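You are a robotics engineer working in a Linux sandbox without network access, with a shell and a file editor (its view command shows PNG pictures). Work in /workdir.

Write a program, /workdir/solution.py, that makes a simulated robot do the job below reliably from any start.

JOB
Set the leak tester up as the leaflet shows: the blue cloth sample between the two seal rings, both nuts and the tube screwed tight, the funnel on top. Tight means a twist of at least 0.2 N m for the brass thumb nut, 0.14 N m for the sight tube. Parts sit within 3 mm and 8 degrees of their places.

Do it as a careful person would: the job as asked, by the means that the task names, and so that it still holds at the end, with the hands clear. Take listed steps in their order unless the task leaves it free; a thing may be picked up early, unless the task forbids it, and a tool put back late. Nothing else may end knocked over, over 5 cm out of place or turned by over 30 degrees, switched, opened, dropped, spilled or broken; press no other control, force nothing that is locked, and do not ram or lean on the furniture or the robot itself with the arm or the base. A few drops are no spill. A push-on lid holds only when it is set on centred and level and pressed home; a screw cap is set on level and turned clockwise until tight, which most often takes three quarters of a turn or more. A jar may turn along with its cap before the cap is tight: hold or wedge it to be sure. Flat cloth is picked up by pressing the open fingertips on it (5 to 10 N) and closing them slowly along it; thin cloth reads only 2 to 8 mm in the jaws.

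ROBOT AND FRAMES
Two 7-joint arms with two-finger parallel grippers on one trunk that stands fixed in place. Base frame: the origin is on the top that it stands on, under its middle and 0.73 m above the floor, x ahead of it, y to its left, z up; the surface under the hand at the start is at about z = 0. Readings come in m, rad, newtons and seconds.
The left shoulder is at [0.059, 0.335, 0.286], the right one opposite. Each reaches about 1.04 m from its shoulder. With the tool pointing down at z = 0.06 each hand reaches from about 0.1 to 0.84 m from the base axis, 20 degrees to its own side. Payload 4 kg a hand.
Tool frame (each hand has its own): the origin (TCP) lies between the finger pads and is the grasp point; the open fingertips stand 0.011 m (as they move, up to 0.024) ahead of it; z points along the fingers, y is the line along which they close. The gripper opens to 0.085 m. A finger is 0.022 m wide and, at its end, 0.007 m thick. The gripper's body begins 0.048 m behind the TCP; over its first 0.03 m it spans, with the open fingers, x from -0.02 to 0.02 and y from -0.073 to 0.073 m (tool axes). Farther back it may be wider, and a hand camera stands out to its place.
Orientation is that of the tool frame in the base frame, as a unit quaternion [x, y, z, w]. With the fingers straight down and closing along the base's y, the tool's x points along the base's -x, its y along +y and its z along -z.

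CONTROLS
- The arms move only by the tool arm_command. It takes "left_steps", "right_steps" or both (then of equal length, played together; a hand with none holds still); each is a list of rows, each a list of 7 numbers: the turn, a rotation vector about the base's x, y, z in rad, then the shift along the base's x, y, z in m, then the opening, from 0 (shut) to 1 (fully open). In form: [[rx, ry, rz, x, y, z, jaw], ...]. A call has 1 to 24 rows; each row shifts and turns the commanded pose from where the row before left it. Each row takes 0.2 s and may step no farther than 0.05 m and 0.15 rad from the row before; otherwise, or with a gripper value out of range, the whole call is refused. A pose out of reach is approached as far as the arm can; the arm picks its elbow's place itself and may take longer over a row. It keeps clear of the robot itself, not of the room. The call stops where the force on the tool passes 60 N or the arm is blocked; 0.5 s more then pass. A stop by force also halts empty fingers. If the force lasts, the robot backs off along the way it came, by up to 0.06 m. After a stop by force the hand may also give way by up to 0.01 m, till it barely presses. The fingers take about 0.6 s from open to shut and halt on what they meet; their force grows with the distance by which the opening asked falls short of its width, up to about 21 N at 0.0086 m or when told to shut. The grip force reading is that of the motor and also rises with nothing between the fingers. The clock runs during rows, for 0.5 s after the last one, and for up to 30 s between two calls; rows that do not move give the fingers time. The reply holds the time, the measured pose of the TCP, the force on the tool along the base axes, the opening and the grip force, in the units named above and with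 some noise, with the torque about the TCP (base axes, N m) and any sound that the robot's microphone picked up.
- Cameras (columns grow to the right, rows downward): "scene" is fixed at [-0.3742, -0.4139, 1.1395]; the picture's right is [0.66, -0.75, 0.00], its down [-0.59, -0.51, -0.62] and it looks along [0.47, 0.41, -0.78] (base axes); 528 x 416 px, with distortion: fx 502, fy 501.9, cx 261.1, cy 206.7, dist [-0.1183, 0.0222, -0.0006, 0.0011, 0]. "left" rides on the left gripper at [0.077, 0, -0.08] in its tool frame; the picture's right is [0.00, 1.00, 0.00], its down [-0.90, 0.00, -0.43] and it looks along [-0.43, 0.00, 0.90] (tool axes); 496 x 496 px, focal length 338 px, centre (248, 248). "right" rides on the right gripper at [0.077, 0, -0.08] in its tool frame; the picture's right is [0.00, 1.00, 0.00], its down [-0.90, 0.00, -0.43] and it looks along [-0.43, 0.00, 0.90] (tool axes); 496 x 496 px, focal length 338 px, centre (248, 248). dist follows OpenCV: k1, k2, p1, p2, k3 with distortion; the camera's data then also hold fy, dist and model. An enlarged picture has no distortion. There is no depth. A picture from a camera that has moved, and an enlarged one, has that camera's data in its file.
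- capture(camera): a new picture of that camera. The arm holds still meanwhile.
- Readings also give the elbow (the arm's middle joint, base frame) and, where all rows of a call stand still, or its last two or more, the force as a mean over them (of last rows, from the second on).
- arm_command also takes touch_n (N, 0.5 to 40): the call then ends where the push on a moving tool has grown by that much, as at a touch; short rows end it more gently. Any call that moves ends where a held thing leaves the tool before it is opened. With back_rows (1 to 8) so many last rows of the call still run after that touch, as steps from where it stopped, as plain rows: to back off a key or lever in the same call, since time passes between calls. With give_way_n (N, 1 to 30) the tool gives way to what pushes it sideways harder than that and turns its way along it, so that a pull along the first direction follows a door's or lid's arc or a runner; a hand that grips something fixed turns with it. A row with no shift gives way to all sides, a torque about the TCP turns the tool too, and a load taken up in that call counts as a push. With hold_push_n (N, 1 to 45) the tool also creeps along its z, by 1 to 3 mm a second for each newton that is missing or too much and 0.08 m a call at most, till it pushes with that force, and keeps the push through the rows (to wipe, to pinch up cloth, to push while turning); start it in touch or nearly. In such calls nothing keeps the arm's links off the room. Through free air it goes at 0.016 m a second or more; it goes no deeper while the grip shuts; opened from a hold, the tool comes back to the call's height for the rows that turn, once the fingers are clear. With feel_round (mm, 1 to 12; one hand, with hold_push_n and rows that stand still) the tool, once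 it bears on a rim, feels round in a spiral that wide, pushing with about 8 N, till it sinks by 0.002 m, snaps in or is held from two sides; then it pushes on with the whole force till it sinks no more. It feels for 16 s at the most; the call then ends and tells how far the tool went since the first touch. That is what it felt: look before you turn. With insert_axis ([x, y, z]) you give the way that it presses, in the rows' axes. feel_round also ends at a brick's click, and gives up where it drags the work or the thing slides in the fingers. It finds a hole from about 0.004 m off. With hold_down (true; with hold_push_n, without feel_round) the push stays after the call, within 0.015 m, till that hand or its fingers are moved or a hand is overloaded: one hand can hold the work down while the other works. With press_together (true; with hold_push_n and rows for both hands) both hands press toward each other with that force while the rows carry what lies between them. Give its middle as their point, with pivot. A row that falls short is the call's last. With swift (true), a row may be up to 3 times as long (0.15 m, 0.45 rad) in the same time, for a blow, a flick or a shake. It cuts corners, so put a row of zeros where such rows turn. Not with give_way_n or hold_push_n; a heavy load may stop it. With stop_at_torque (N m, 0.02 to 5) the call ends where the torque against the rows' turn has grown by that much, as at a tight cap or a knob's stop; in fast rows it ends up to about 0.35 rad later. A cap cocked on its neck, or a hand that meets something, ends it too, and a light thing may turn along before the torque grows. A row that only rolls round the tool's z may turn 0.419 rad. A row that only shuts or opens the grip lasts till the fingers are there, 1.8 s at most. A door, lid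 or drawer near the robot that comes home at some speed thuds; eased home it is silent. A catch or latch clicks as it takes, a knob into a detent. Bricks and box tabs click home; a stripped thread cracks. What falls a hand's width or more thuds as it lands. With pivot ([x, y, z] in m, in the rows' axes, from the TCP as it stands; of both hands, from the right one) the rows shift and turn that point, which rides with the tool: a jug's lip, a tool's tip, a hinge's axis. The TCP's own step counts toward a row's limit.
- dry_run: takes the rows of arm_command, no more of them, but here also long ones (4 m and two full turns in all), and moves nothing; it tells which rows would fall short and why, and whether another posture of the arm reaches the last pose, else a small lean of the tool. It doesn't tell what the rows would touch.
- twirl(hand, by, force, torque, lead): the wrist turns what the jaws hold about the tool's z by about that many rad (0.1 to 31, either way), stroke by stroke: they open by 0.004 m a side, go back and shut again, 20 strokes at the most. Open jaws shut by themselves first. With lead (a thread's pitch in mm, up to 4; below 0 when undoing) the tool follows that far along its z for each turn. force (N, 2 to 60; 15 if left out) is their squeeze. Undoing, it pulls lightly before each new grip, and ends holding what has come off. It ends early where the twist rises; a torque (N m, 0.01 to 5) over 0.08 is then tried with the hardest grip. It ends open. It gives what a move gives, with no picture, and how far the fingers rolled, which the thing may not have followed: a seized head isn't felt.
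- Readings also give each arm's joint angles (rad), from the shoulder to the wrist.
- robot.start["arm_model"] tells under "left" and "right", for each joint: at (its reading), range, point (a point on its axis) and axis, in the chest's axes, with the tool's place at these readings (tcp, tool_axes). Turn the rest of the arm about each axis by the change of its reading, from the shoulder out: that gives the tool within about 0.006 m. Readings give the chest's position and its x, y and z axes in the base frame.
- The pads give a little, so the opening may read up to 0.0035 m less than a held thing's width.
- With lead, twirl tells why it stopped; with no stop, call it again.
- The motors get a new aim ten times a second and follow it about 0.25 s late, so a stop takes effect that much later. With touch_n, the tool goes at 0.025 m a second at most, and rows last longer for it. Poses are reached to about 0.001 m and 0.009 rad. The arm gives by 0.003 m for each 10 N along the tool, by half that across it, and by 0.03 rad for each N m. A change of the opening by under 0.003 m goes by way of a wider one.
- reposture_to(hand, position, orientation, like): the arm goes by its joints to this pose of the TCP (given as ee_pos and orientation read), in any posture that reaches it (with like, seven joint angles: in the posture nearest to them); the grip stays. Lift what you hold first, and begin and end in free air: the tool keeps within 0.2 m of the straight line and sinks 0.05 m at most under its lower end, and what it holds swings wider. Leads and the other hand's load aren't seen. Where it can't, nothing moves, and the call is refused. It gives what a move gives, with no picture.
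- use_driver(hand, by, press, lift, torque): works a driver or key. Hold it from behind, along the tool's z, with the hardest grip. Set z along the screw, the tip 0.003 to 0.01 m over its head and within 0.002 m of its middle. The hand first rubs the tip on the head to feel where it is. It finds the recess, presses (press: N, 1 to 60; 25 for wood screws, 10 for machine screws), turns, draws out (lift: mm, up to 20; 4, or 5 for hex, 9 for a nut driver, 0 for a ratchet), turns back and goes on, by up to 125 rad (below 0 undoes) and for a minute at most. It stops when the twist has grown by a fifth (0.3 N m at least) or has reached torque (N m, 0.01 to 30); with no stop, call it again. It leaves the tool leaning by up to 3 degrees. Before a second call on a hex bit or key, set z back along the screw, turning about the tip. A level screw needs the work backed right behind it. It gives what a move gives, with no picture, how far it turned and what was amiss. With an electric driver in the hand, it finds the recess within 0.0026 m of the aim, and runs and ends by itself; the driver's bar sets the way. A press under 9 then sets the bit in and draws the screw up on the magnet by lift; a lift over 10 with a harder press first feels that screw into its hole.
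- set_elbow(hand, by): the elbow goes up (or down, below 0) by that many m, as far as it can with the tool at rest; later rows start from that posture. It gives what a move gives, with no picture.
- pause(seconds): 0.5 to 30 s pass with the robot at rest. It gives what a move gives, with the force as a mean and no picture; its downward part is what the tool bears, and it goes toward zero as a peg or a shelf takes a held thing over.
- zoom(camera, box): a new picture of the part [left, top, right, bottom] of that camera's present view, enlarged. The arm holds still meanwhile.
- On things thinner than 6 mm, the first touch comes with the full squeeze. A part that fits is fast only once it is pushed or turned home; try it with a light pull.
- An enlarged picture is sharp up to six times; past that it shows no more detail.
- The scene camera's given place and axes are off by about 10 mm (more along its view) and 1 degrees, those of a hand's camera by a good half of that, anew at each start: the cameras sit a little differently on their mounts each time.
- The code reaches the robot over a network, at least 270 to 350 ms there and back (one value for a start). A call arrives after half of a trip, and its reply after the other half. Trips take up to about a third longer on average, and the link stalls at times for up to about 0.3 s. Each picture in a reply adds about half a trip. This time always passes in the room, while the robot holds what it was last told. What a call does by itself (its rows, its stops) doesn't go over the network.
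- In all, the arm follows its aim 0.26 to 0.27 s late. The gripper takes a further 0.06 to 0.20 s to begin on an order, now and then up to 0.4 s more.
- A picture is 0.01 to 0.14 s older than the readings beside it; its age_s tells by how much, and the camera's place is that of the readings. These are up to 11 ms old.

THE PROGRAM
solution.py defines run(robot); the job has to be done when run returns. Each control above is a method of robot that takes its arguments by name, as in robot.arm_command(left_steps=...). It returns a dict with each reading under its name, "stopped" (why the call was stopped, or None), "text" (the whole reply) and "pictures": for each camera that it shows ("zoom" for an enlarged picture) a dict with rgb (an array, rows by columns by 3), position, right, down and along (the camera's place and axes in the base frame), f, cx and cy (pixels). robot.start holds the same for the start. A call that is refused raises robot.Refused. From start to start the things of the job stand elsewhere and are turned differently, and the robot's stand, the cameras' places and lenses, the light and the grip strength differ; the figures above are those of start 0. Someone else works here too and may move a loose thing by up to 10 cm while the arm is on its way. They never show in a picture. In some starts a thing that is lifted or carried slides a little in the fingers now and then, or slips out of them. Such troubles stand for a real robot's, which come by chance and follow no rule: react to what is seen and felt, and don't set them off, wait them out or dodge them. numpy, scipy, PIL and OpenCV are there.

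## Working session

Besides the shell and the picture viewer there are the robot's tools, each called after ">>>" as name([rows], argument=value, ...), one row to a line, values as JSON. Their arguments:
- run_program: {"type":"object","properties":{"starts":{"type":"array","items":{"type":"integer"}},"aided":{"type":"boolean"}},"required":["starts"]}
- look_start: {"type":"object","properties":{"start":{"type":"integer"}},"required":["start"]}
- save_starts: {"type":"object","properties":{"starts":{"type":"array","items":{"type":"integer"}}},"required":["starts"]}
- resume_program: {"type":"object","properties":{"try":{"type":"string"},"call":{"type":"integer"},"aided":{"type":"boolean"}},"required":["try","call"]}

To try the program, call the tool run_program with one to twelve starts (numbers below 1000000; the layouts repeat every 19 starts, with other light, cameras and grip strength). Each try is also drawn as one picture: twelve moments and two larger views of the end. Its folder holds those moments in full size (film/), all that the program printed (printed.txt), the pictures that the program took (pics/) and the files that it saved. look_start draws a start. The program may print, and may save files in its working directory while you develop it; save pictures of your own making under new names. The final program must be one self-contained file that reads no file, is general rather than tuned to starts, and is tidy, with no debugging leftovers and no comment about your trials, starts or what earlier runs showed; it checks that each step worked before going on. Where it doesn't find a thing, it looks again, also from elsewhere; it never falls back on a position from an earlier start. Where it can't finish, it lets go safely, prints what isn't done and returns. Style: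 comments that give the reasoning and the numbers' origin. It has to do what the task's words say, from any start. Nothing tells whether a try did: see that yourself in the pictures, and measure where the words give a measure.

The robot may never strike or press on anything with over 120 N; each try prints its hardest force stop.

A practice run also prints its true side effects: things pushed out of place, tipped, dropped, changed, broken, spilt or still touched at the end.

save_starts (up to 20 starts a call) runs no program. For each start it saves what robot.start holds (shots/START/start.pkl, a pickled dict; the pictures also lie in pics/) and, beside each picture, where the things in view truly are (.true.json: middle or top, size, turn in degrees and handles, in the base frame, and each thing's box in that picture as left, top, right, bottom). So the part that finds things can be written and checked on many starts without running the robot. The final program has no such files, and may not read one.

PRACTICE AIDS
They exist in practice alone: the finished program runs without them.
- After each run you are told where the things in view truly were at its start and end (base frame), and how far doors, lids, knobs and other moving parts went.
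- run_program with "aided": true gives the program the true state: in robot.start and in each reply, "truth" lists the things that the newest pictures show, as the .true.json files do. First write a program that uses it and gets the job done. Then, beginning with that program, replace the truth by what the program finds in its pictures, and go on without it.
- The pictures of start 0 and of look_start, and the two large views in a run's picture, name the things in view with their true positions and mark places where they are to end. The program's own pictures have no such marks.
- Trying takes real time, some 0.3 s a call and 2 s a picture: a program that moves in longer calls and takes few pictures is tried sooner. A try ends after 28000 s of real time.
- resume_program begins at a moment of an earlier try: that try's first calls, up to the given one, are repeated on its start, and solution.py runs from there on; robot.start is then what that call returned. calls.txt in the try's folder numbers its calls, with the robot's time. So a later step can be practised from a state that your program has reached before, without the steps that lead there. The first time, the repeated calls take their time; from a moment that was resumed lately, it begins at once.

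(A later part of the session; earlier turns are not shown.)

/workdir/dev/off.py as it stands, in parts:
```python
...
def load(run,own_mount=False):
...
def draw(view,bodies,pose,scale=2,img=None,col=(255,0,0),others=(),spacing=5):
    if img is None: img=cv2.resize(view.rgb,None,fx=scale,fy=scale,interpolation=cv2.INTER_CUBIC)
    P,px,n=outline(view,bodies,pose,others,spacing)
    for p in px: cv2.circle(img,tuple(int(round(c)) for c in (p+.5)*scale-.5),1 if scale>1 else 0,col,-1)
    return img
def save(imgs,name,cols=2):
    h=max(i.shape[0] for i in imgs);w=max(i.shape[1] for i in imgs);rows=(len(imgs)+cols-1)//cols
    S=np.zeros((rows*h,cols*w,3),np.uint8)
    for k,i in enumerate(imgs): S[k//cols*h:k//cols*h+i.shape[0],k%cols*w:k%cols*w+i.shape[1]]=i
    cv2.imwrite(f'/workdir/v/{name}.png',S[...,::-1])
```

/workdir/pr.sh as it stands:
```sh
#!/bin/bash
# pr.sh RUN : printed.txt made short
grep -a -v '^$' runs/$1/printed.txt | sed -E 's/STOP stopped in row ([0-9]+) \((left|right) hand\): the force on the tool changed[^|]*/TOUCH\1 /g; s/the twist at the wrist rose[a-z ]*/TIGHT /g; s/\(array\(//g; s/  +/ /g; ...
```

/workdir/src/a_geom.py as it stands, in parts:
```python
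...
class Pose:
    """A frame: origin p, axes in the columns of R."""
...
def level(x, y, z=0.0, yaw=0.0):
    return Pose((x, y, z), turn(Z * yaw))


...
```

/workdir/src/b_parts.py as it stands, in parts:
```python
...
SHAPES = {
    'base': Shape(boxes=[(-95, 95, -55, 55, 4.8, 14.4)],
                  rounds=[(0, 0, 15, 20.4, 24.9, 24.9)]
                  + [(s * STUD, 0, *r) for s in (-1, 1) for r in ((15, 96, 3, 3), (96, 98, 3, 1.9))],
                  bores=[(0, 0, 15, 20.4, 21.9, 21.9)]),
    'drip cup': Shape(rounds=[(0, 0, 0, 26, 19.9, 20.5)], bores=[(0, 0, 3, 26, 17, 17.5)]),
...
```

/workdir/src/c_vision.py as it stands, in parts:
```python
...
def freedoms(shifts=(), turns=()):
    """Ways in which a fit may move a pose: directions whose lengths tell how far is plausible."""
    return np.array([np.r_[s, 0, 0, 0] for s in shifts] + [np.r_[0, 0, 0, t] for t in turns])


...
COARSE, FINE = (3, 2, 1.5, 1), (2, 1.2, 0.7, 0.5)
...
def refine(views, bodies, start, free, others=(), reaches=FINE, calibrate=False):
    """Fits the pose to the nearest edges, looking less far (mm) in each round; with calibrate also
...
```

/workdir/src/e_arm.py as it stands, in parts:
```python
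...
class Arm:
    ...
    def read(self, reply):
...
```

```bash
cd /workdir; ./pr.sh 016_start0 | sed -n '/FLIP thumb nut 0/,$p' | cut -c1-420 | head -40
```

```text
FLIP thumb nut 0 3.7903593557775044 | found [-0.1 -0.1 0.] z 0.0 [0. -0. 1.] 0.45 | gap 25.7 [0.2 -0. 0.5] [-0.6 0.5 0.] | hold [0.2 0.1 -0.] 0.72 | press 13.2 [0.4 0.4 3.2] | 
FLIP thumb nut 1 4.516616287648427 | found [-0.3 0.7 -0.8] z 12.5 [-0. 1. -0.] 0.48 | gap 26.2 [-0.2 0.5 -0.3] [-0.5 -0.8 2.8] | hold [-0.2 0.1 -0.6] 0.56 | press 14.2 [0.1 0.1 3.] | thumb nut: flipped
examined [0.396 0.327 0.007] [0.396 0.327 0.007] [0. -0. 1.] 0.0 | examined [0.302 0.302 0.004] [0.302 0.302 0.007] [-0. 0. -1.] 0.92 | 
1336 thumb nut left cost 0.0 lean 0.0 | found [0.7 0.8 0.] z 0.0 [0. -0. 1.] 0.41 | gap 26.7 [0.1 0. 0.2] [0.8 -0.3 0.1] | hold [-0.3 0.1 -0.3] 0.42 | tester [0.3 -0.] -0.002 0.79 | press 93.5 [-1.4 0.6 5.] | twirl 92.4/91.0 16.2 6 | twirl 90.4/88.5 15.7 6 | twirl 90.2/87.8 4.5 3 | seated [0.6 -0.4] 0.79 | 
1563 thumb nut left relay cost 13.5 lean -2.4 narrow | found [-0.1 0.2 0.] z 13.9 [-0. 0. -1.] 0.55 | gap 26.8 [0.1 0. 0.3] [0.6 0.3 -0.8] | hold [0.3 0.1 -0.1] 0.74 | press 12.5 [-0.9 0.5 2.] | 
1619 thumb nut right relay cost 5.6 lean 0.7 | found [-0.8 0.1 1.2] z 14.5 [0.48 -0.88 -0.02] 0.6 | gap 26.4 [-0.1 -0. -0.4] [-0.7 0.6 0.6] | hold [-0.4 0. 0.5] 0.68 | press 0.6 [-0.3 -1.9 3.5] | 
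1686 thumb nut right cost 0.0 lean 0.0 | found [0.1 -0.7 0.] z 0.0 [0. -0. 1.] 0.46 | gap 27.1 [-1. 0.3 -0.4] [0.9 0.1 0.2] | hold [0.3 0. -0.3] 0.45 | tester [0.6 -0.1] -0.000 0.69 | press 93.5 [-1.5 -2.1 4.2] | twirl 91.6/91.1 15.9 6 | twirl 89.0/88.6 15.5 6 | twirl 86.9/87.4 TIGHT 7.8 5 | seated [0.8 0.2] 0.79 | 
1925 tighten right | found [-0.5 0.5 0.] z 87.8 [0. -0. 1.] 0.47 | twirl 88.5/86.0 11.1 10 | twirl 88.9/83.7 14.5 7 | twirl 89.1/83.0 4.6 4 | thumb nut: the thumb nut turns without getting tight
2145 tighten right | found [5.4 7.6 0.] z 83.0 [0. -0. 1.] 0.2 | thumb nut: the thumb nut is not where it was
tester [-1.4 0.2] -0.005 0.79 | 
2166 tighten right | found [7.3 7.3 0.] z 83.0 [0. -0. 1.] 0.17 | thumb nut: the thumb nut is not where it was
2181 tighten right | found [2.3 0.3 4.9] z 87.9 [-0.06 -0.03 1.] 0.45 | twirl 89.0/85.9 12.9 5 | twirl 90.6/84.7 TIGHT 7.3 5 | seated [-0.9 0.2] 0.77 | 
2321 tighten right | found [0.4 -0.3 0.] z 87.4 [0. 0. 1.] 0.46 | twirl 87.9/84.9 15.5 6 | twirl 87.9/83.6 TIGHT 8.2 6 | seated [-1. 1.4] 0.73 | 
2485 tighten right | found [0.1 -0.1 2.7] z 87.4 [0.02 -0.05 1.] 0.42 | twirl 89.7/84.9 16.2 6 | twirl 90.4/83.0 11.7 5 | thumb nut: the thumb nut turns without getting tight
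2653 tighten right | found [0.1 -1. 4.4] z 87.4 [0. 0.05 1.] 0.4 | twirl 88.5/87.0 TIGHT 2.7 4 | seated [-0.1 -0.1] 0.74 | 
2710 tighten right | found [5.8 3.2 -2.4] z 81.2 [-0.03 0.04 1.] 0.22 | thumb nut: the thumb nut is not where it was
2721 tighten right | found [1. -0.6 4.3] z 87.9 [0.02 -0.05 1.] 0.43 | twirl 89.4/85.4 15.7 6 | twirl 90.0/84.6 TIGHT 5.1 4 | seated [-0.5 0.9] 0.74 | 
2862 tighten right | found [0.3 0.5 0.] z 87.0 [-0. -0. 1.] 0.44 | twirl 87.0/84.9 13.1 7 | twirl 86.9/84.2 TIGHT 4.5 5 | seated [-0.8 1.5] 0.75 | 
3006 tighten right | found [1. -0.8 3.3] z 87.8 [-0.06 -0.04 1.] 0.39 | twirl 89.4/86.5 TIGHT 8.3 5 | seated [0.3 -0.4] 0.78 | 
3084 sight tube right cost 0.0 lean 0.0 | found [0.1 0.6 0.] z 8.0 [0. -0. 1.] 0.75 | gap 29.8 [0.2 -0.2 0.4] [-0.1 0.2 -0.3] | hold [-0.2 -0. 0.1] 0.73 | tester [0.4 -0.1] -0.003 0.54 | press 98.6 [0.4 -0.1 2.8] | press 98.3 [-0.1 1.4 3.1] | press 96.3 [0.4 -0.9 4.2] | sight tube: the sight tube stops 3 mm above its place
hold [-1.5 -0.2 0.1] 0.57 | tester [0.3 0.] 0.000 0.57 | press 96.2 [-0.3 -0.3 3.1] | press 91.5 [-2. 0.1 3.6] | twirl 86.6/88.8 15.0 6 | twirl 85.3/87.8 TIGHT 3.4 4 | seated [-0.4 0.4] 0.85 | 
FLIP funnel 0 1.2243000444789185 | found [0.3 0.5 0.] z 12.0 [0. -0. 1.] 0.8 | gap 54.4 [-0. -0.1 0.1] [-0.1 0.3 0.6] | hold [-0.3 -0.1 -0.1] 0.77 | press 9.4 [-1.4 -0.6 2.8] | 
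FLIP funnel 1 inf | 
3323 funnel right relay cost 3.5 lean 0.6 | found [0.1 0.5 0.] z 9.5 [-0.78 -0.43 0.45] 0.77 | gap 54.1 [-0.3 0.1 0.1] [0. -0.2 -0.5] | hold [-0. -0.1 -0.4] 0.74 | press 0.0 [0.2 -1.1 5.1] | 
3372 funnel right cost 0.0 lean 0.0 | found [-0.2 -0.3 0.] z 0.0 [0. -0. 1.] 0.88 | gap 55.4 [0.1 -0.1 0.] [-0.1 -0.9 0.1] | tester [-0. 0.6] 0.002 0.71 | hold [0.2 0. -0.1] 0.73 | press 211.8 [-1.5 0.6 4.] | seated [-0. 1.] 0.95 | tester [-0.1 -0.8] 0.003 0.7 | DRY (row 4: joint 6 at its end (1 is at the shoulder); short by 0.047 m and 0.0 rad| DRY (row 3: joint 6 at its end (1 is at the shoulder); short by 0.016 m 
 fitted 12 tight 3 flip; 284 flipped; 690 left hand finds no way to [0.27 0.31 0.16]; 1266 flipped; 2142 thumb nut turns without getting tight; 2152 thumb nut is not where it was; 2177 thumb nut is not where it was; 2650 thumb nut turns without getting tight; 2718 thumb nut is not where it was; 3160 sight tube stops 3 mm above its place
```

```bash
cd /workdir && ./pr.sh 016_start12 | sed -n '/SLIP socket/,$p' | cut -c1-420 | head -22; echo; ./pr.sh 016_start3 | sed -n '/FLIP pinned plate 0/,$p' | cut -c1-700 | head -8
```

```text
SLIP socket plate [0.449 0.339 0.049] from base 0.245 | socket plate: the fingers are empty
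unwind [-0.7 0.5 -1.2 1.6 0.5 1.4 0.3] [-0. 0.3 -0.1 1.6 0. 1.2 0.8] | examined [0.466 0.377 0.01] [0.466 0.378 0.01] [0. -0. 1.] 1.12 | 
1125 socket plate left relay cost 2.6 lean 0.0 | found [-0.3 -0.4 0.] z 0.0 [0. 0. 1.] 0.73 | gap 56.1 [0.1 0.2 0.2] [0.7 0.1 0.5] | hold [-0.2 0. 0.4] 0.72 | press 0.0 [-0.8 -1. 4.1] | 
1193 socket plate right cost 0.7 lean 0.0 | found [0.4 0.3 0.] z 0.0 [0. 0. 1.] 0.73 | gap 56.3 [-0.5 0.7 0.6] [-0.1 -0.2 -0.2] | tester [0. 0.6] 0.004 0.75 | hold [-0.3 0.2 -0.] 0.69 | press 79.2 [-0.4 -1.4 3.8] | seated [0.5 0.9] 0.78 | 
1267 thumb nut right cost 0.0 lean 0.0 | found [0. 0.4 0.] z 0.0 [0. -0. 1.] 0.51 | gap 25.8 [0.2 0.4 -0.4] [-0.1 -1.2 0.3] | hold [-0.8 0.3 -0.3] 0.59 | tester [-0.3 -0.] -0.003 0.71 | 
SLIP thumb nut [0.184 0.192 0.104] from base 0.060 | thumb nut: the fingers are empty
1318 thumb nut left cost 0.3 lean 0.0 | found [-1. 0.1 0.] z 0.0 [0. -0. 1.] 0.46 | gap 25.9 [0. -0. 0.3] [0.5 0.1 0.5] | hold [-0.3 0. -0.1] 0.5 | tester [-0.1 -0.2] -0.001 0.84 | press 94.0 [-0.4 -0.1 2.1] | twirl 91.6/90.9 16.9 6 | twirl 89.9/88.4 15.7 6 | twirl 88.6/85.9 15.7 6 | twirl 89.6/83.4 15.7 6 | twirl 90.8/83.0 2.5 3 | thumb nut: the thumb nut turns without getting tight
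unwind [-0.7 0.8 -2.1 2. 0.7 1.6 2.8] [0. -0.1 -0.4 2. -0. 1.3 -2.4] | 
1710 tighten right | found [5.3 9.8 -3.1] z 90.5 [0. 0.24 0.97] 0.22 | thumb nut: the thumb nut is not where it was
1727 tighten right | found [-0.1 -0.1 4.] z 97.6 [0.07 0.07 0.99] 0.44 | twirl 100.5/95.1 15.7 6 | twirl 103.7/92.6 15.7 6 | twirl 107.8/91.1 the grip shut on nothing 9.4 4 | thumb nut: turning the thumb nut: the grip shut on nothing
tester [1. 0.2] 0.005 0.61 | 
1956 tighten right | found [7.3 -0.8 -2.8] z 88.3 [0.26 0.29 0.92] 0.27 | thumb nut: the thumb nut is not where it was
1972 tighten right | found [7.3 -0.3 -2.1] z 89.0 [0.25 0.28 0.93] 0.28 | thumb nut: the thumb nut is not where it was
tester [-0.2 -0.] -0.001 0.59 | 
1994 tighten right | found [7.4 -0.5 -2.2] z 88.9 [0.27 0.29 0.92] 0.29 | thumb nut: the thumb nut is not where it was
2009 tighten right | found [8.1 -0.3 -1.6] z 89.5 [0.24 0.28 0.93] 0.27 | thumb nut: the thumb nut is not where it was
tester [-0. -0.1] 0.001 0.61 | 
2031 tighten right | found [7.5 -0.4 -2.1] z 88.9 [0.26 0.29 0.92] 0.28 | thumb nut: the thumb nut is not where it was
2046 tighten right | found [7.8 -0.6 -2.3] z 88.7 [0.25 0.29 0.92] 0.28 | thumb nut: the thumb nut is not where it was
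tester [0.1 -0.2] -0.001 0.62 | 
2067 tighten right | found [7.7 -0.1 -2.] z 89.0 [0.24 0.29 0.93] 0.27 | thumb nut: the thumb nut is not where it was
2083 tighten right | found [7.7 -0.2 -2.1] z 88.9 [0.24 0.3 0.92] 0.26 | thumb nut: the thumb nut is not where it was

FLIP pinned plate 0 4.42620525437824 | found [0.3 0.1 0.] z 0.0 [0. 0. 1.] 0.83 | gap 55.7 [-0.1 -0.4 -0.2] [-0.2 0.7 1.1] | hold [-0.4 -0.3 0.1] 0.65 | press 74.8 [0. 0. 2.6] | 
FLIP pinned plate 1 inf | 
549 pinned plate left relay cost 5.3 lean -0.4 | found [0.4 0.4 0.] z 75.0 [-0.49 0.87 0.] 0.77 | gap 55.9 [-0.7 -0.2 -0.8] [-0.2 0. 1.1] | hold [0.1 -0.4 -0.4] 0.76 | press 0.8 [0.5 0. 2.3] | 
622 pinned plate left relay cost 2.7 lean -0.3 | found [0.2 0.2 0.] z 0.0 [0. 0. 1.] 0.89 | gap 56.0 [0.1 0.5 -0.4] [1. 0.3 0.8] | hold [-0.2 -0.4 0.] 0.74 | press 0.3 [-0.4 0. 3.5] | 
661 pinned plate left relay cost 2.7 lean -0.3 | found [0. -0. 0.] z 0.0 [0. -0. 1.] 0.85 | gap 55.7 [0.3 0.2 0.1] [0. -1.2 0.7] | hold [0. -0.4 0.1] 0.75 | press 0.2 [-0.4 0.6 5.2] | 
712 pinned plate left relay cost 2.7 lean -0.3 | found [-0.1 -0.5 0.] z 0.0 [-0. 0. 1.] 0.85 | gap 56.0 [-0.4 -0. 0.4] [-1. -0.5 1.4] | hold [0.1 -0.4 0.2] 0.76 | press 0.3 [-1.8 2. 11.2] | 
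754 pinned plate left relay cost 2.7 lean -0.3 | found [-0.2 -0.3 0.] z 0.0 [0. 0. 1.] 0.87 | gap 56.1 [0.5 -0.5 0.3] [-0.7 -0.4 0.3] | hold [0.3 -0.4 0.4] 0.76 | press 0.3 [-0.4 0.6 3.5] | 
803 pinned plate left relay cost 2.7 lean -0.3 | found [0.2 -0.2 0.] z 0.0 [0. -0. 1.] 0.86 | gap 56.2 [0.3 0.1 0.1] [0.3 0.6 0.3] | hold [0. -0.4 -0.1] 0.76 | press 0.5 [-0.2 -0.9 3.5] | 
```

```bash
cd /workdir && ls runs/016_start0 | head; grep -n "twirl" runs/016_start0/calls.txt | sed -n '7,12p' | cut -c1-260; python3 - <<'E'
import pickle
L,T=pickle.load(open('/workdir/runs/016_start0/log.pkl','rb'))
last=None
for k,ts in T:
    if k<len(L) and L[k]['tag'] in('tighten','place thumb nut','seek tester','end'):
        o=[(t['name'][:6],t['centre'][1],t['centre'][2],t['yaw'],t.get('tilt')) for t in ts if t['name'] in('brass thumb nut','socket plate') and t['centre'][2]>.08]
        if o!=last: print(k,L[k]['tag'][:7],o)
        last=o
E
```

```text
calls.txt
film
film.png
log.pkl
pics
printed.txt
solution.py
767:767 2027.5 s twirl
768:768 2100.7 s twirl
769:769 2142.1 s twirl
811:811 2263.3 s twirl
812:812 2318.0 s twirl
832:832 2413.4 s twirl
110 place t []
114 place t [('socket', 0.123, 0.089, -86.0, 0), ('brass ', 0.064, 0.095, 76.0, 0)]
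120 place t [('socket', 0.123, 0.089, -86.0, 0), ('brass ', 0.064, 0.095, 76.0, 0), ('brass ', 0.184, 0.126, -179.0, 1)]
121 place t [('socket', 0.124, 0.089, -86.0, 0), ('brass ', 0.064, 0.095, 76.0, 0), ('brass ', 0.184, 0.094, 55.0, 0)]
124 tighten [('socket', 0.123, 0.089, -86.0, 0), ('brass ', 0.064, 0.095, -34.0, 0), ('brass ', 0.184, 0.094, 55.0, 0)]
132 tighten [('socket', 0.123, 0.089, -86.0, 0), ('brass ', 0.064, 0.095, -41.0, 0), ('brass ', 0.184, 0.094, 55.0, 0)]
135 tighten [('socket', 0.124, 0.089, -86.0, 0), ('brass ', 0.064, 0.095, -41.0, 0), ('brass ', 0.184, 0.094, 51.0, 0)]
138 tighten [('socket', 0.124, 0.089, -86.0, 0), ('brass ', 0.064, 0.095, -47.0, 0), ('brass ', 0.184, 0.094, 51.0, 0)]
140 tighten [('socket', 0.124, 0.089, -86.0, 0), ('brass ', 0.064, 0.095, -48.0, 0), ('brass ', 0.184, 0.094, 51.0, 0)]
145 tighten [('socket', 0.124, 0.089, -86.0, 0), ('brass ', 0.064, 0.095, -48.0, 0), ('brass ', 0.184, 0.094, 48.0, 0)]
148 tighten [('socket', 0.124, 0.089, -86.0, 0), ('brass ', 0.064, 0.095, -50.0, 0), ('brass ', 0.184, 0.094, 48.0, 0)]
151 tighten [('socket', 0.124, 0.089, -86.0, 0), ('brass ', 0.064, 0.095, -50.0, 0), ('brass ', 0.184, 0.094, 47.0, 0)]
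```

```bash
cd /workdir && ./pr.sh 016_start1 | sed -n '/SLIP sight/,$p' | cut -c1-520 | head -7; echo; ./pr.sh 016_start14 | sed -n '/FLIP pinned plate 0/,$p' | cut -c1-330 | sed -n '1,5p;12,16p'; echo;  ./pr.sh 016_start18 | grep -a -A3 "socket plate.*cost" | cut -c1-450; for r in 014_start52 014_start53 014_start61; do ./pr.sh $r | grep -a tighten | cut -c1-200; done
```

```text
SLIP sight tube [0.171 0.105 0.12] from base 0.001 | sight tube: the fingers are empty
examined [0.213 0.131 0.024] [0.213 0.131 0.024] [0.89 -0.46 0.02] 0.0 | examined [0.171 0.105 0.148] [0.181 0.106 0.151] [0.19 0. 0.98] 0.41 | unwind [0.1 -0.1 1. 2. 0.1 1.3 0.9] [-1.1 -0. -0.1 1.9 -0. 1.3 1.] | unwind [-0.2 -0.2 -1.1 1.9 -0.2 1.3 0.3] [0.9 -0.1 -0.2 1.9 -0. 1.3 0.] | STOP stopped in row 13 (left hand): the arm was blocked; the commanded pose is now the measured one | SHORT [-25. -45. 3.] clock: 2192.9
left_ee_pos: [0.5798, 0.6735, 0.2214]
left_orientation: [0.978, -0.179, 0.109, 0.024]
left_contact_force: [-1.0, 1.1, 0.5]
left_moment: | STOP stopped in row 2 (left hand): the arm was blocked; the commanded pose is now the measured one | SHORT [-17. -35. 3.] clock: 2194.4
left_ee_pos: [0.5834, 0.6745, 0.2216]

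FLIP pinned plate 0 2.64402751158584 | unwind [-2.4 0.4 -1.7 1.9 0.4 1.3 0.5] [-1.5 -0. -0.5 1.9 -0. 1.3 1.] | found [0.4 -1. 0.] z 0.0 [-0. 0. 1.] 0.86 | gap 56.0 [0.1 -0.3 -0.1] [-0.9 -0.4 0.5] | hold [0.6 -0.2 0.5] 0.69 | press 75.8 [0.7 -0.8 2.4] | 
FLIP pinned plate 1 3.7339108168062607 | unwind [0.1 -0.1 1. 1.9 0.1 1.3 0.9] [-1.1 -0. -0.1 1.9 -0. 1.3 1.] | found [-0.8 -0.7 0.] z 75.0 [0.52 0.86 0.] 0.75 | gap 56.0 [-0.2 0.1 -0.3] [-0.9 0.5 1.2] | pinned plate: the left hand finds no way to [0.16 -0.08 0.06]
pinned plate: the left hand finds no way to [0.16 -0.1 0.06]
pinned plate: the left hand finds no way to [0.14 -0.08 0.06]
pinned plate: the left hand finds no way to [0.16 -0.05 0.06]
930 pinned plate left relay cost 12.7 lean -2.4 narrow | found [-0.1 -0.5 1.5] z 22.5 [0.01 0. -1.] 0.85 | pinned plate: the fingers were held up on their way to the pinned plate
examined [0.175 -0.101 0.024] [0.175 -0.101 0.012] [0. 0. -1.] 1.25 | 
1002 pinned plate left relay cost 12.7 lean -2.4 narrow | found [0.1 -0. -0.2] z 22.5 [0.01 -0. -1.] 0.84 | gap 55.8 [-0.3 -0.1 -0.] [-0.4 -0.4 0.1] | hold [0.2 -0.1 0.3] 0.64 | press 75.3 [-0.9 1.3 4.8] | 
1080 pinned plate right relay cost 5.2 lean -0.4 | found [-0.3 -0.6 0.] z 75.0 [0.49 -0.87 0.] 0.8 | gap 55.7 [-0.2 -0.2 1.1] [-0.1 -0.4 0.7] | hold [-0.1 -0.4 -0.2] 0.75 | press 0.4 [0.3 1.1 1.6] | 
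1152 pinned plate right cost 0.1 lean 0.0 | found [-0.2 0.1 0.] z 0.0 [-0. -0. 1.] 0.86 | gap 56.1 [0.2 -0.2 0.2] [0.3 0.7 -0.3] | tester [0.3 0.3] -0.002 0.78 | hold [0.1 -0.4 0.2] 0.75 | press 55.3 [0.7 -0.2 2.1] | seated [0.3 1.] 0.83 | 

980 socket plate left cost 0.2 lean 0.0 | found [0.4 -0.4 1.] z 1.0 [-0. 0. 1.] 0.71 | gap 56.2 [0. 0.1 0.5] [-0.9 -1.1 3.2] | tester [-0.4 -0.4] -0.000 0.84 | 
SLIP socket plate [0.281 0.119 0.118] from base 0.002 | socket plate: the fingers are empty
examined [0.401 0.076 0.01] [0.399 0.075 0.017] [-0.04 -0.08 1.] 0.94 | 
1069 socket plate right cost 0.4 lean 0.0 | unwind refused | found [0.2 0. 0.9] z 7.6 [-0.04 -0.09 1.] 0.65 | gap 56.0 [-0.1 0.3 0.3] [-0.2 -0.2 0.2] | tester [-0.7 0.4] 0.001 0.53 | hold [-0.3 -0.1 -0.1] 0.7 | press 97.8 [0.3 -0.1 2.5] | STOP stopped in row 2 (right hand): it sank and bears again, or is held from two sides; the commanded pos | press 83.8 [0. -0.6 2.5] | socket plate: the socket plate stops 5 mm above its place
hold [-0. -0. 0.2] 0.65 | press 0.1 [0.1 -0.3 2.3] | 
1185 socket plate right cost 0.8 lean 0.0 | found [0.3 -0.1 0.] z 0.0 [0. -0. 1.] 0.71 | gap 56.1 [0.1 -0.6 0.6] [-0.5 -0.1 0.1] | tester [0.3 0.4] -0.002 0.61 | hold [0.4 -0. 0.1] 0.71 | press 83.1 [2.4 -1.5 2.9] | STOP stopped in row 2 (right hand): it sank and bears again, or is held from two sides; the commanded pos | press 79.8 [0. 0.4 4.1] | seated [0.4 -2.3] 0.44 | socket plate: the socket plate does not sit as it should
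DRY (row 16: joint 6, 7 at its end (1 is at the shoulder); short by 0.004 m and 0.105 rad| DRY (row 16: joint 6, 7 at its end (1 is at the shoulder); short by 0.008 m and 0.087 rad| DRY (row 18: joint 6, 7 at its end (1 is at the shoulder); short by 0.004 m and 0.105 rad| DRY (row 18: joint 6, 7 at its end (1 is at the shoulder); short by 0.012 m and 0.122 rad| DRY (row 18: joint 6, 7 at its end (1 is at the shoulder); short by 0.005 m and 0.122 
1276 thumb nut right cost 0.0 lean 0.0 | unwind [1.6 0.8 1.3 1.2 2.4 -1.6 -3.1] [0.6 0.9 -1.3 1.1 -2.3 -1.7 2.1] | found [0.9 -0.1 1.1] z 1.1 [-0.05 0.05 1.] 0.48 | gap 26.8 [0.2 0.2 -0.3] [0.1 -0.3 0.1] | hold [0.1 0. -0.4] 0.41 | tester [0.1 0.1] -0.005 0.54 | press 98.5 [-0.1 -0.9 5.9] | press 97.9 [0.6 -0.4 2.4] | STOP stopped in row 2 (right hand): it sank and bears again, or is held from two sides; the commanded pos | press 93.8 [0.2 -0.5 3
1521 thumb nut right cost 1.6 lean 0.0 | found [1.3 -1. 0.] z 0.0 [0. -0. 1.] 0.4 | gap 26.1 [-0.2 0.1 -0.1] [0. -0.3 0.7] | hold [-0.2 -0.1 -0.2] 0.55 | tester [-0.2 -0.4] 0.006 0.7 | press 97.6 [0.6 -0.2 3.7] | press 97.7 [-0.4 0.3 3.3] | STOP stopped in row 2 (right hand): it sank and bears again, or is held from two sides; the commanded pos | press 93.4 [-0.9 -0.7 4.4] | twirl 90.7/91.0 16.1 6 | twirl 88.4/88.5 15.7 6 | twirl 88.2/87.4 TIGHT 
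1646 tighten left | found [0.7 0.4 0.] z 87.8 [0. -0. 1.] 0.41 | twirl 87.8/87.4 TIGHT 2.3 3 | seated [0.9 0.2] 0.8 | 
1694 tighten left | found [-0.6 0.1 0.] z 87.4 [-0. -0. 1.] 0.43 | twirl 87.6/87.4 TIGHT 0.4 2 | seated [0.2 0.1] 0.79 | 
1494 tighten left | found [-1.2 1.1 0.] z 87.8 [-0. -0. 1.] 0.43 | twirl 87.0/87.4 TIGHT 2.7 3 | seated [1.1 -0.3] 0.8 | 
1561 tighten left | found [-0.3 -0.3 0.] z 87.4 [-0. 0. 1.] 0.47 | twirl 87.9/87.4 TIGHT 0.0 2 | seated [0.1 0.4] 0.79 | 
```

View /workdir/runs/016_start1/film.png

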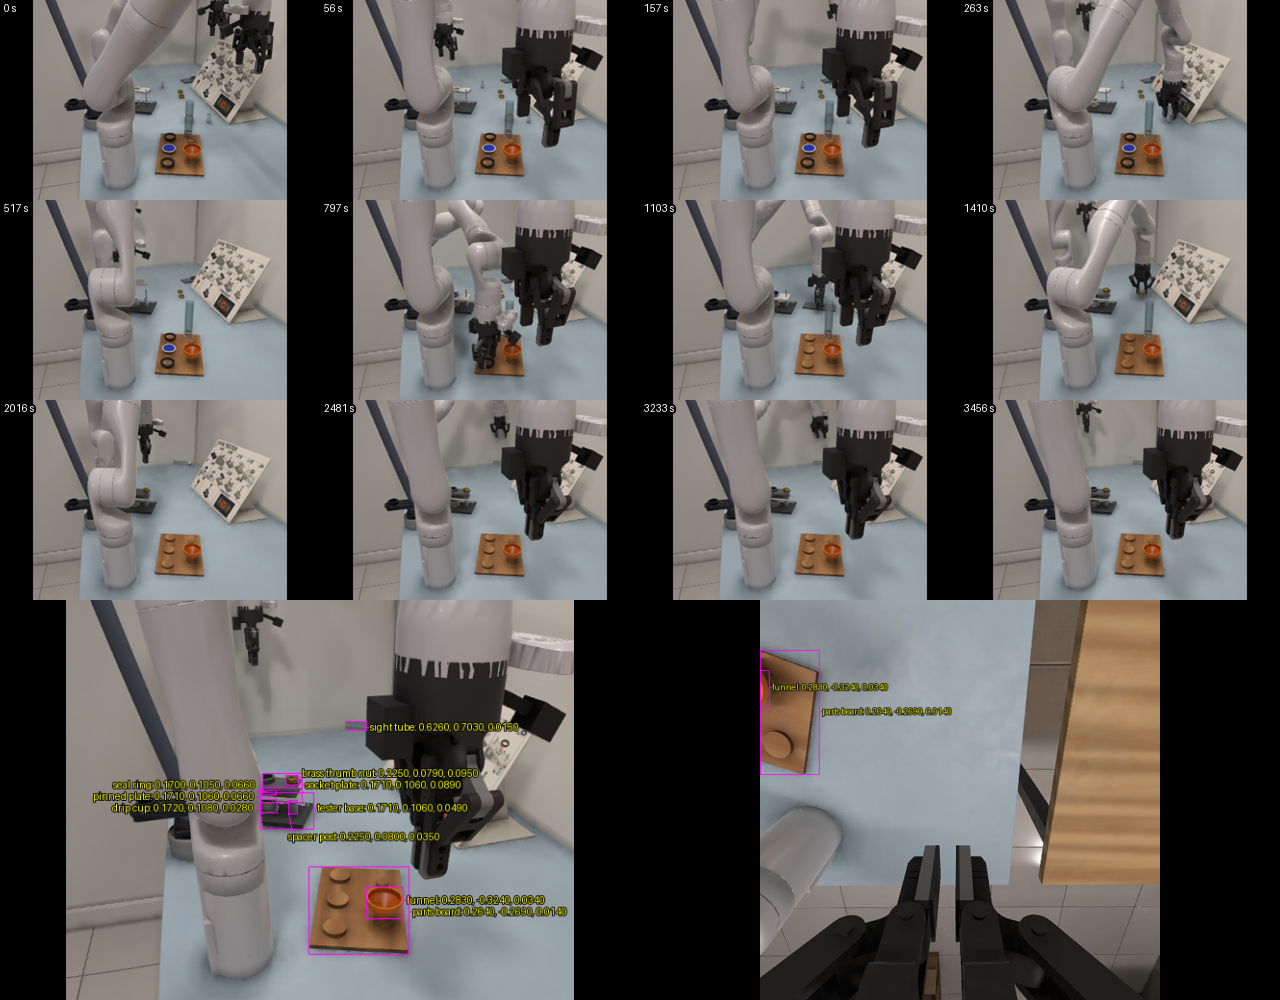

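```bash
cd /workdir && for s in 0 3 14 1 12 18; do echo "== $s"; grep -a -o "unwind [^|]*\|calib [^|]*" runs/016_start$s/printed.txt | sed -E 's/  +/ /g; s/\[ /[/g; s/ \]/]/g' > /tmp/u.txt; grep calib /tmp/u.txt; grep -c unwind /tmp/u.txt; grep -n -E "refused|\] \[[^ ]+ [^ ]+ -?(0\.[6-9]|[1-3]\.)|\] \[[^ ]+ [^ ]+ [^ ]+ [^ ]+ -?[1-3]\." /tmp/u.txt | head -8; done; ./pr.sh 016_start18 | grep -a "seated\|hold" | grep -a -o "^[0-9]* [a-z]* [a-z]* [a-z]*\|tester [^|]*\|seated [^|]*" | tr '\n' ' ' | cut -c1-1500
```

```text
== 0
calib left 8 [-4. 1.1 -1.9 -0.1 -5.8 12.] 0.87 
calib right 7 [-2.7 2.3 -7.7 0.5 -0.9 -1.9] 0.87 
4
5:unwind [-2.1 -0. -1. 1.9 -0. 1.3 1.] [-2.1 -0. -1. 1.9 0. 1.3 1.] 
== 3
calib left 8 [1.3 -0.7 -8.6 -4.5 -3. -5.5] 0.87 
calib right 7 [-1.4 -4.8 0.8 3.8 0. -1.6] 0.83 
5
== 14
calib left 8 [2.4 2.9 6.2 -0.6 0.5 0.3] 0.87 
calib right 7 [-2.2 0.4 -8.9 -6.8 -3.5 -7.1] 0.85 
7
== 1
calib left 8 [6.4 -1.5 10.4 -11.9 8.4 -14.7] 0.88 
calib right 7 [5. -3.9 -8.3 7.1 6.6 3.6] 0.75 
8
== 12
calib left 8 [-2.4 0.9 -7.4 15.4 -2.2 4.1] 0.85 
calib right 7 [3.6 1.3 -2.7 2.5 0.7 1.] 0.82 
5
== 18
calib left 8 [-0.5 -1.2 9.2 -7.6 9.7 3.] 0.84 
calib right 7 [-7.1 4.4 8.9 -4.8 -0.7 5.8] 0.82 
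8
5:unwind refused 
6:unwind [1.7 0.7 1. 1.2 2.6 -1.5 -1.9] [1.8 1. 1.7 1.2 2.1 -1.8 -1.6] 
7:unwind [1.8 1. 1.7 1.2 2.1 -1.8 -1.6] [1.8 1. 1.6 1.2 2.1 -1.8 -1.6] 
8:unwind refused 
9:unwind refused 
10:unwind [1.6 0.8 1.3 1.2 2.4 -1.6 -3.1] [0.6 0.9 -1.3 1.1 -2.3 -1.7 2.1] 
158 drip cup left tester [0.3 -0.5] 0.002 0.92  seated [0.4 0.6] 0.78  290 spacer post left tester [-0.1 0.8] -0.001 0.8  seated [0.6 0.] 0.96  481 spacer post right 563 spacer post left tester [0.2 -0.5] 0.001 0.68  seated [0.2 0.1] 0.96  641 pinned plate right tester [-0.3 0.4] -0.003 0.74  714 seal ring right tester [-0. -0.1] 0.003 0.73  seated [0.1 0.2] 0.79  857 sample hoop left tester [-0.1 0.2] 0.002 0.7  seated [0.7 -0.3] 0.93  1069 socket plate right tester [-0.7 0.4] 0.001 0.53  1185 socket plate right tester [0.3 0.4] -0.002 0.61  seated [0.4 -2.3] 0.44  1276 thumb nut right tester [0.1 0.1] -0.005 0.54  seated [1.5 -0.9] 0.81  1521 thumb nut right tester [-0.2 -0.4] 0.006 0.7  seated [1.7 0.] 0.81  1781 tighten right  seated [-0.2 0.5] 0.73  1833 tighten right  seated [0.6 0.3] 0.79  1878 sight tube right tester [0.5 -0.2] 0.006 0.43  tester [0.6 -0.1] 0.007 0.48  seated [0.1 2.2] 0.85  2065 funnel right cost tester [0.3 -0.3] 0.005 0.65  seated [0.6 -0.] 0.95  tester [0.3 -0.4] -0.011 0.65  tester is set up. 
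```

```bash
cd /workdir && ./pr.sh 016_start18 | sed -n '/^641 pinned/,/^980 socket/p' | sed -E 's/DRY[^|]*\|//g' | cut -c1-600; grep -a -c DRY runs/016_start*/printed.txt; grep -n "reposture" runs/016_start18/calls.txt
```

```text
641 pinned plate right cost 1.2 lean 0.0 | unwind refused | found [0.1 -0.3 0.] z 0.0 [-0. -0. 1.] 0.85 | gap 56.1 [-0.2 0.1 0.3] [0.4 0.4 -0.5] | tester [-0.3 0.4] -0.003 0.74 | hold [-1. -0.1 -0.2] 0.71 | 
SLIP pinned plate [0.281 0.117 0.103] from base 0.001 | pinned plate: the fingers are empty
unwind [1.7 0.7 1. 1.2 2.6 -1.5 -1.9] [1.8 1. 1.7 1.2 2.1 -1.8 -1.6] |       unwind [1.8 1. 1.7 1.2 2.1 -1.8 -1.6] [1.8 1. 1.6 1.2 2.1 -1.8 -1.6] | 
714 seal ring right cost 0.3 lean 0.0 | unwind refused | found [-0.1 -0.5 0.] z 16.0 [0. -0. 1.] 0.68 | gap 42.9 [-0.7 -0.4 0.4] [0.1 0.8 -1.1] | hold [-0.3 -0.1 0.2] 0.7 | tester [-0. -0.1] 0.003 0.73 | press 63.6 [-1.3 -1.6 3.7] | seated [0.1 0.2] 0.79 | 
767 sample hoop left cost 0.6 lean 0.0 | found [0. -0.7 1.2] z 17.2 [-0. 0.01 1.] 0.9 | gap 44.0 [0.4 0.1 -0.4] [-0.6 -0.3 0.9] | 
SLIP sample hoop [0.28 0.117 0.131] from base 0.000 | sample hoop: the fingers are empty
examined [0.266 0.095 0.074] [0.266 0.095 0.074] [0.15 -0.37 0.92] 1.1 | 
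857 sample hoop left cost 1.5 lean 0.0 | found [0.4 -0.4 0.9] z 72.8 [0.17 -0.39 0.9] 0.86 | gap 43.5 [-0.4 -0.2 -0.1] [-2.6 0.2 2.] | hold [0.6 -0.1 0.1] 0.79 | tester [-0.1 0.2] 0.002 0.7 | press 69.6 [0. 0.2 2.7] | seated [0.7 -0.3] 0.93 | 
926 seal ring left cost 0.3 lean 0.0 | found [0.6 -0.3 1.] z 17.0 [-0.01 -0.01 1.] 0.58 | gap 44.0 [0.1 -0.3 0.3] [0.4 -0.2 0.4] | 
SLIP seal ring [0.28 0.116 0.116] from base 0.001 | seal ring: the fingers are empty
980 socket plate left cost 0.2 lean 0.0 | found [0.4 -0.4 1.] z 1.0 [-0. 0. 1.] 0.71 | gap 56.2 [0. 0.1 0.5] [-0.9 -1.1 3.2] | tester [-0.4 -0.4] -0.000 0.84 | 
runs/016_start0/printed.txt:1
runs/016_start1/printed.txt:0
runs/016_start12/printed.txt:0
runs/016_start14/printed.txt:0
runs/016_start18/printed.txt:4
runs/016_start3/printed.txt:0
28:28 63.2 s reposture_to
226:226 510.7 s reposture_to
315:315 705.3 s reposture_to
322:322 709.5 s reposture_to
594:594 1300.2 s reposture_to
```

```bash
cd /workdir && ./pr.sh 016_start18 | sed -n '/^481 spacer/,/^641 pinned/p' | sed -E 's/DRY[^|]*\|//g' | cut -c1-700; grep -a -o "unwind [^|]*" runs/016_start18/printed.txt | sed -E 's/  +/ /g' | head -3; ./pr.sh 016_start18 | sed -n '/^290 spacer/,/^481/p' | cut -c1-500
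```

```text
481 spacer post right relay cost 5.5 lean -1.0 | unwind [0.5 -0.3 1.2 1.9 0.3 1.3 0.7] [-1.1 -0. -0.1 1.9 -0. 1.3 1.] | found [-0.3 0.1 1.1] z 23.8 [-0.48 0.87 0.03] 0.71 | gap 18.2 [-0.3 0.2 0.1] [0.5 0.4 -0.9] | hold [-0.2 -0.2 -0.2] 0.76 | press 0.1 [0.4 0. 2.8] | 
563 spacer post left cost 0.4 lean 0.0 | found [1. 0.2 0.] z 0.0 [-0. -0. 1.] 0.69 | gap 17.3 [0. -0.3 0.3] [0.3 0.5 0.2] | hold [-1.3 -0.1 0.2] 0.62 | slid [-0.8 -0.1 0.9] -0.02 0.77 | tester [0.2 -0.5] 0.001 0.68 | press 82.8 [-1.2 0. 2.7] | STOP stopped in row 2 (left hand): it sank and bears again, or is held from two sides; the commanded pose | press 14.4 [-1.1 0.7 3.7] | seated [0.2 0.1] 0.96 | 
641 pinned plate right cost 1.2 lean 0.0 | unwind refused | found [0.1 -0.3 0.] z 0.0 [-0. -0. 1.] 0.85 | gap 56.1 [-0.2 0.1 0.3] [0.4 0.4 -0.5] | tester [-0.3 0.4] -0.003 0.74 | hold [-1. -0.1 -0.2] 0.71 | 
unwind [ 0.2 0.4 -1. 1.6 0.3 1.3 -1. ] [ 0.9 0.2 -0. 1.6 0. 1.3 -0.6] 
unwind [ 0.5 -0.3 1.2 1.9 0.3 1.3 0.7] [-1.1 -0. -0.1 1.9 -0. 1.3 1. ] 
unwind refused 
290 spacer post left cost 0.5 lean 0.0 | found [1.2 0.2 0.] z 0.0 [0. -0. 1.] 0.68 | gap 17.6 [-0.2 -0.6 -0.4] [0.1 0.1 -1.] | hold [-0.5 -0.2 0.1] 0.72 | tester [-0.1 0.8] -0.001 0.8 | press 15.1 [-0.5 0.2 5.1] | seated [0.6 0.] 0.96 | 
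373 spacer post left cost 1.7 lean 0.0 | found [-0.4 -0.2 0.] z 15.0 [-0. -0. 1.] 0.74 | gap 17.5 [-0.7 -0. -0.6] [0.5 0.3 0.4] | 
SLIP spacer post [0.24 0.18 0.108] from base 0.074 | spacer post: the fingers are empty
examined [0.263 0.06 0.02] [0.263 0.06 0.02] [0. -0. 1.] 0.0 | examined [0.28 0.185 0.02] [0.281 0.182 0.023] [-0.48 0.88 0.02] 1.12 | 
481 spacer post right relay cost 5.5 lean -1.0 | unwind [0.5 -0.3 1.2 1.9 0.3 1.3 0.7] [-1.1 -0. -0.1 1.9 -0. 1.3 1.] | found [-0.3 0.1 1.1] z 23.8 [-0.48 0.87 0.03] 0.71 | gap 18.2 [-0.3 0.2 0.1] [0.5 0.4 -0.9] | hold [-0.2 -0.2 -0.2] 0.76 | press 0.1 [0.4 0. 2.8] | 
```

```bash
cd /workdir && cat dev/off.py | head -50; cat > /tmp/t.py <<'E'
exec(open('/workdir/dev/off.py').read())
L,T=pickle.load(open('/workdir/runs/016_start18/log.pkl','rb'))
print([(i,l['side'][0],l['tag'][:9]) for i,l in enumerate(L) if l['tag'].startswith('place')])
E
python3 /tmp/t.py
```

```text
# offline helpers: exec the src modules, load logs
import pickle,glob,sys,os,time,json
for f in ['a_geom','b_parts','c_vision','d_find']:
    if os.path.exists(f'/workdir/src/{f}.py'): exec(compile(open(f'/workdir/src/{f}.py').read(),f'src/{f}.py','exec'))
NAMES={'tester base':'base','brass thumb nut':'thumb nut','tester leaflet':'leaflet'}
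np.set_printoptions(precision=2,suppress=True,linewidth=170)
def load(run,own_mount=False):
    LOG,TR=pickle.load(open(f'{run}/log.pkl','rb'))[:2]
    mounts={'left':np.zeros(6),'right':np.zeros(6)};out=[]
    for i,l in enumerate(LOG):
        p=dict(l['picture']);p['rgb']=cv2.imdecode(p['rgb'],1)
        v=View(p,Pose(*l['pose']),l['gap'],l['mount'].copy() if own_mount else mounts[l['side']])
        v.tag=l['tag'];v.side=l['side'];v.i=i;v.tool=Pose(*l['pose']);v.gap=l['gap'];v.logged=l['mount']
        v.truth=[t for k,ts in TR if k==i for t in ts]
        out.append(v)
    things={}
    for k,ts in TR:
        for t in ts: things.setdefault((NAMES.get(t['name'],t['name']),tuple(np.round(t['centre'],2))),t)
    return out,[(k[0],t) for k,t in things.items()]
def tpose(name,t):
    return level(*t['centre'][:2],t['foot_top_z'][0],np.radians(t['yaw']))
def draw(view,bodies,pose,scale=2,img=None,col=(255,0,0),others=(),spacing=5):
    if img is None: img=cv2.resize(view.rgb,None,fx=scale,fy=scale,interpolation=cv2.INTER_CUBIC)
    P,px,n=outline(view,bodies,pose,others,spacing)
    for p in px: cv2.circle(img,tuple(int(round(c)) for c in (p+.5)*scale-.5),1 if scale>1 else 0,col,-1)
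    return img
def save(imgs,name,cols=2):
    h=max(i.shape[0] for i in imgs);w=max(i.shape[1] for i in imgs);rows=(len(imgs)+cols-1)//cols
    S=np.zeros((rows*h,cols*w,3),np.uint8)
    for k,i in enumerate(imgs): S[k//cols*h:k//cols*h+i.shape[0],k%cols*w:k%cols*w+i.shape[1]]=i
    cv2.imwrite(f'/workdir/v/{name}.png',S[...,::-1])
[(24, 'l', 'place dri'), (25, 'l', 'place dri'), (38, 'l', 'place spa'), (39, 'l', 'place spa'), (58, 'r', 'place spa'), (61, 'l', 'place spa'), (62, 'l', 'place spa'), (65, 'r', 'place pin'), (66, 'r', 'place pin'), (71, 'r', 'place sea'), (72, 'r', 'place sea'), (85, 'l', 'place sam'), (86, 'l', 'place sam'), (93, 'l', 'place soc'), (104, 'r', 'place soc'), (105, 'r', 'place soc'), (106, 'r', 'place soc'), (109, 'r', 'place soc'), (110, 'r', 'place soc'), (111, 'r', 'place soc'), (116, 'r', 'place thu'), (117, 'r', 'place thu'), (120, 'r', 'place thu'), (121, 'r', 'place thu'), (130, 'r', 'place sig'), (136, 'r', 'place fun'), (137, 'r', 'place fun'), (138, 'r', 'place fun')]
```

```bash
cd /workdir && cat > /tmp/t.py <<'E'
exec(open('/workdir/dev/off.py').read())
V,th=load('/workdir/runs/016_start18',True)
ims=[]
for i in (65,93,104,109,111,116):
    v=V[i];t=[t for t in v.truth if t['name']=='tester base'][0]
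    base=level(*t['centre'][:2],0,np.radians(t['yaw']))
    body=[(SHAPES['base'],Pose())]
    p,fit=refine([v],body,base,freedoms([X*.01,Y*.01,Z*.005],[Z*.02]),(),COARSE+FINE)
    print(i,v.side,t['centre'],t['yaw'],((p.p-base.p)*1e3).round(1),round(np.degrees(p.yaw),1),round(fit,2),[(u['name'][:9],u['centre'],u['tilt']) for u in v.truth if u['name'] in('seal ring','socket plate','pinned plate')])
    ims.append(draw(v,body,base,1))
save(ims,'a',3)
E
python3 /tmp/t.py
```

```text
65 right [0.28, 0.117, 0.049] -108.0 [ 0.4  0.5 -0.4] -108.1 0.41 [('pinned pl', [0.213, 0.139, 0.147], 0), ('seal ring', [0.257, -0.058, 0.019], 0), ('seal ring', [0.231, -0.196, 0.019], 0), ('socket pl', [0.439, 0.49, 0.011], 0)]
93 left [0.28, 0.117, 0.049] -108.0 [-0.5  0.2 -0.2] -107.5 0.25 [('pinned pl', [0.28, 0.117, 0.066], 0), ('seal ring', [0.281, 0.117, 0.067], 0), ('seal ring', [0.281, 0.116, 0.077], 0), ('socket pl', [0.345, 0.096, 0.147], 0)]
104 right [0.28, 0.117, 0.049] -108.0 [-0.1  0.4 -0.2] -108.0 0.32 [('pinned pl', [0.28, 0.117, 0.066], 0), ('seal ring', [0.279, 0.118, 0.067], 0), ('seal ring', [0.279, 0.118, 0.077], 0), ('socket pl', [0.346, 0.097, 0.148], 1)]
109 right [0.28, 0.117, 0.049] -108.0 [ 0.8  0.4 -0.7] -108.0 0.27 [('pinned pl', [0.28, 0.117, 0.066], 0), ('seal ring', [0.279, 0.118, 0.067], 0), ('seal ring', [0.279, 0.118, 0.077], 0), ('socket pl', [0.214, 0.138, 0.148], 0)]
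111 right [0.28, 0.117, 0.049] -108.0 [ 0.3  0.  -0.2] -108.0 0.47 [('pinned pl', [0.28, 0.117, 0.066], 0), ('seal ring', [0.279, 0.118, 0.066], 0), ('seal ring', [0.28, 0.117, 0.077], 3), ('socket pl', [0.28, 0.117, 0.091], 4)]
116 right [0.28, 0.117, 0.049] -108.0 [ 0.1 -0.1 -0.6] -108.0 0.46 [('pinned pl', [0.28, 0.117, 0.066], 0), ('seal ring', [0.279, 0.118, 0.066], 0), ('seal ring', [0.28, 0.117, 0.077], 3), ('socket pl', [0.28, 0.117, 0.091], 4)]
```

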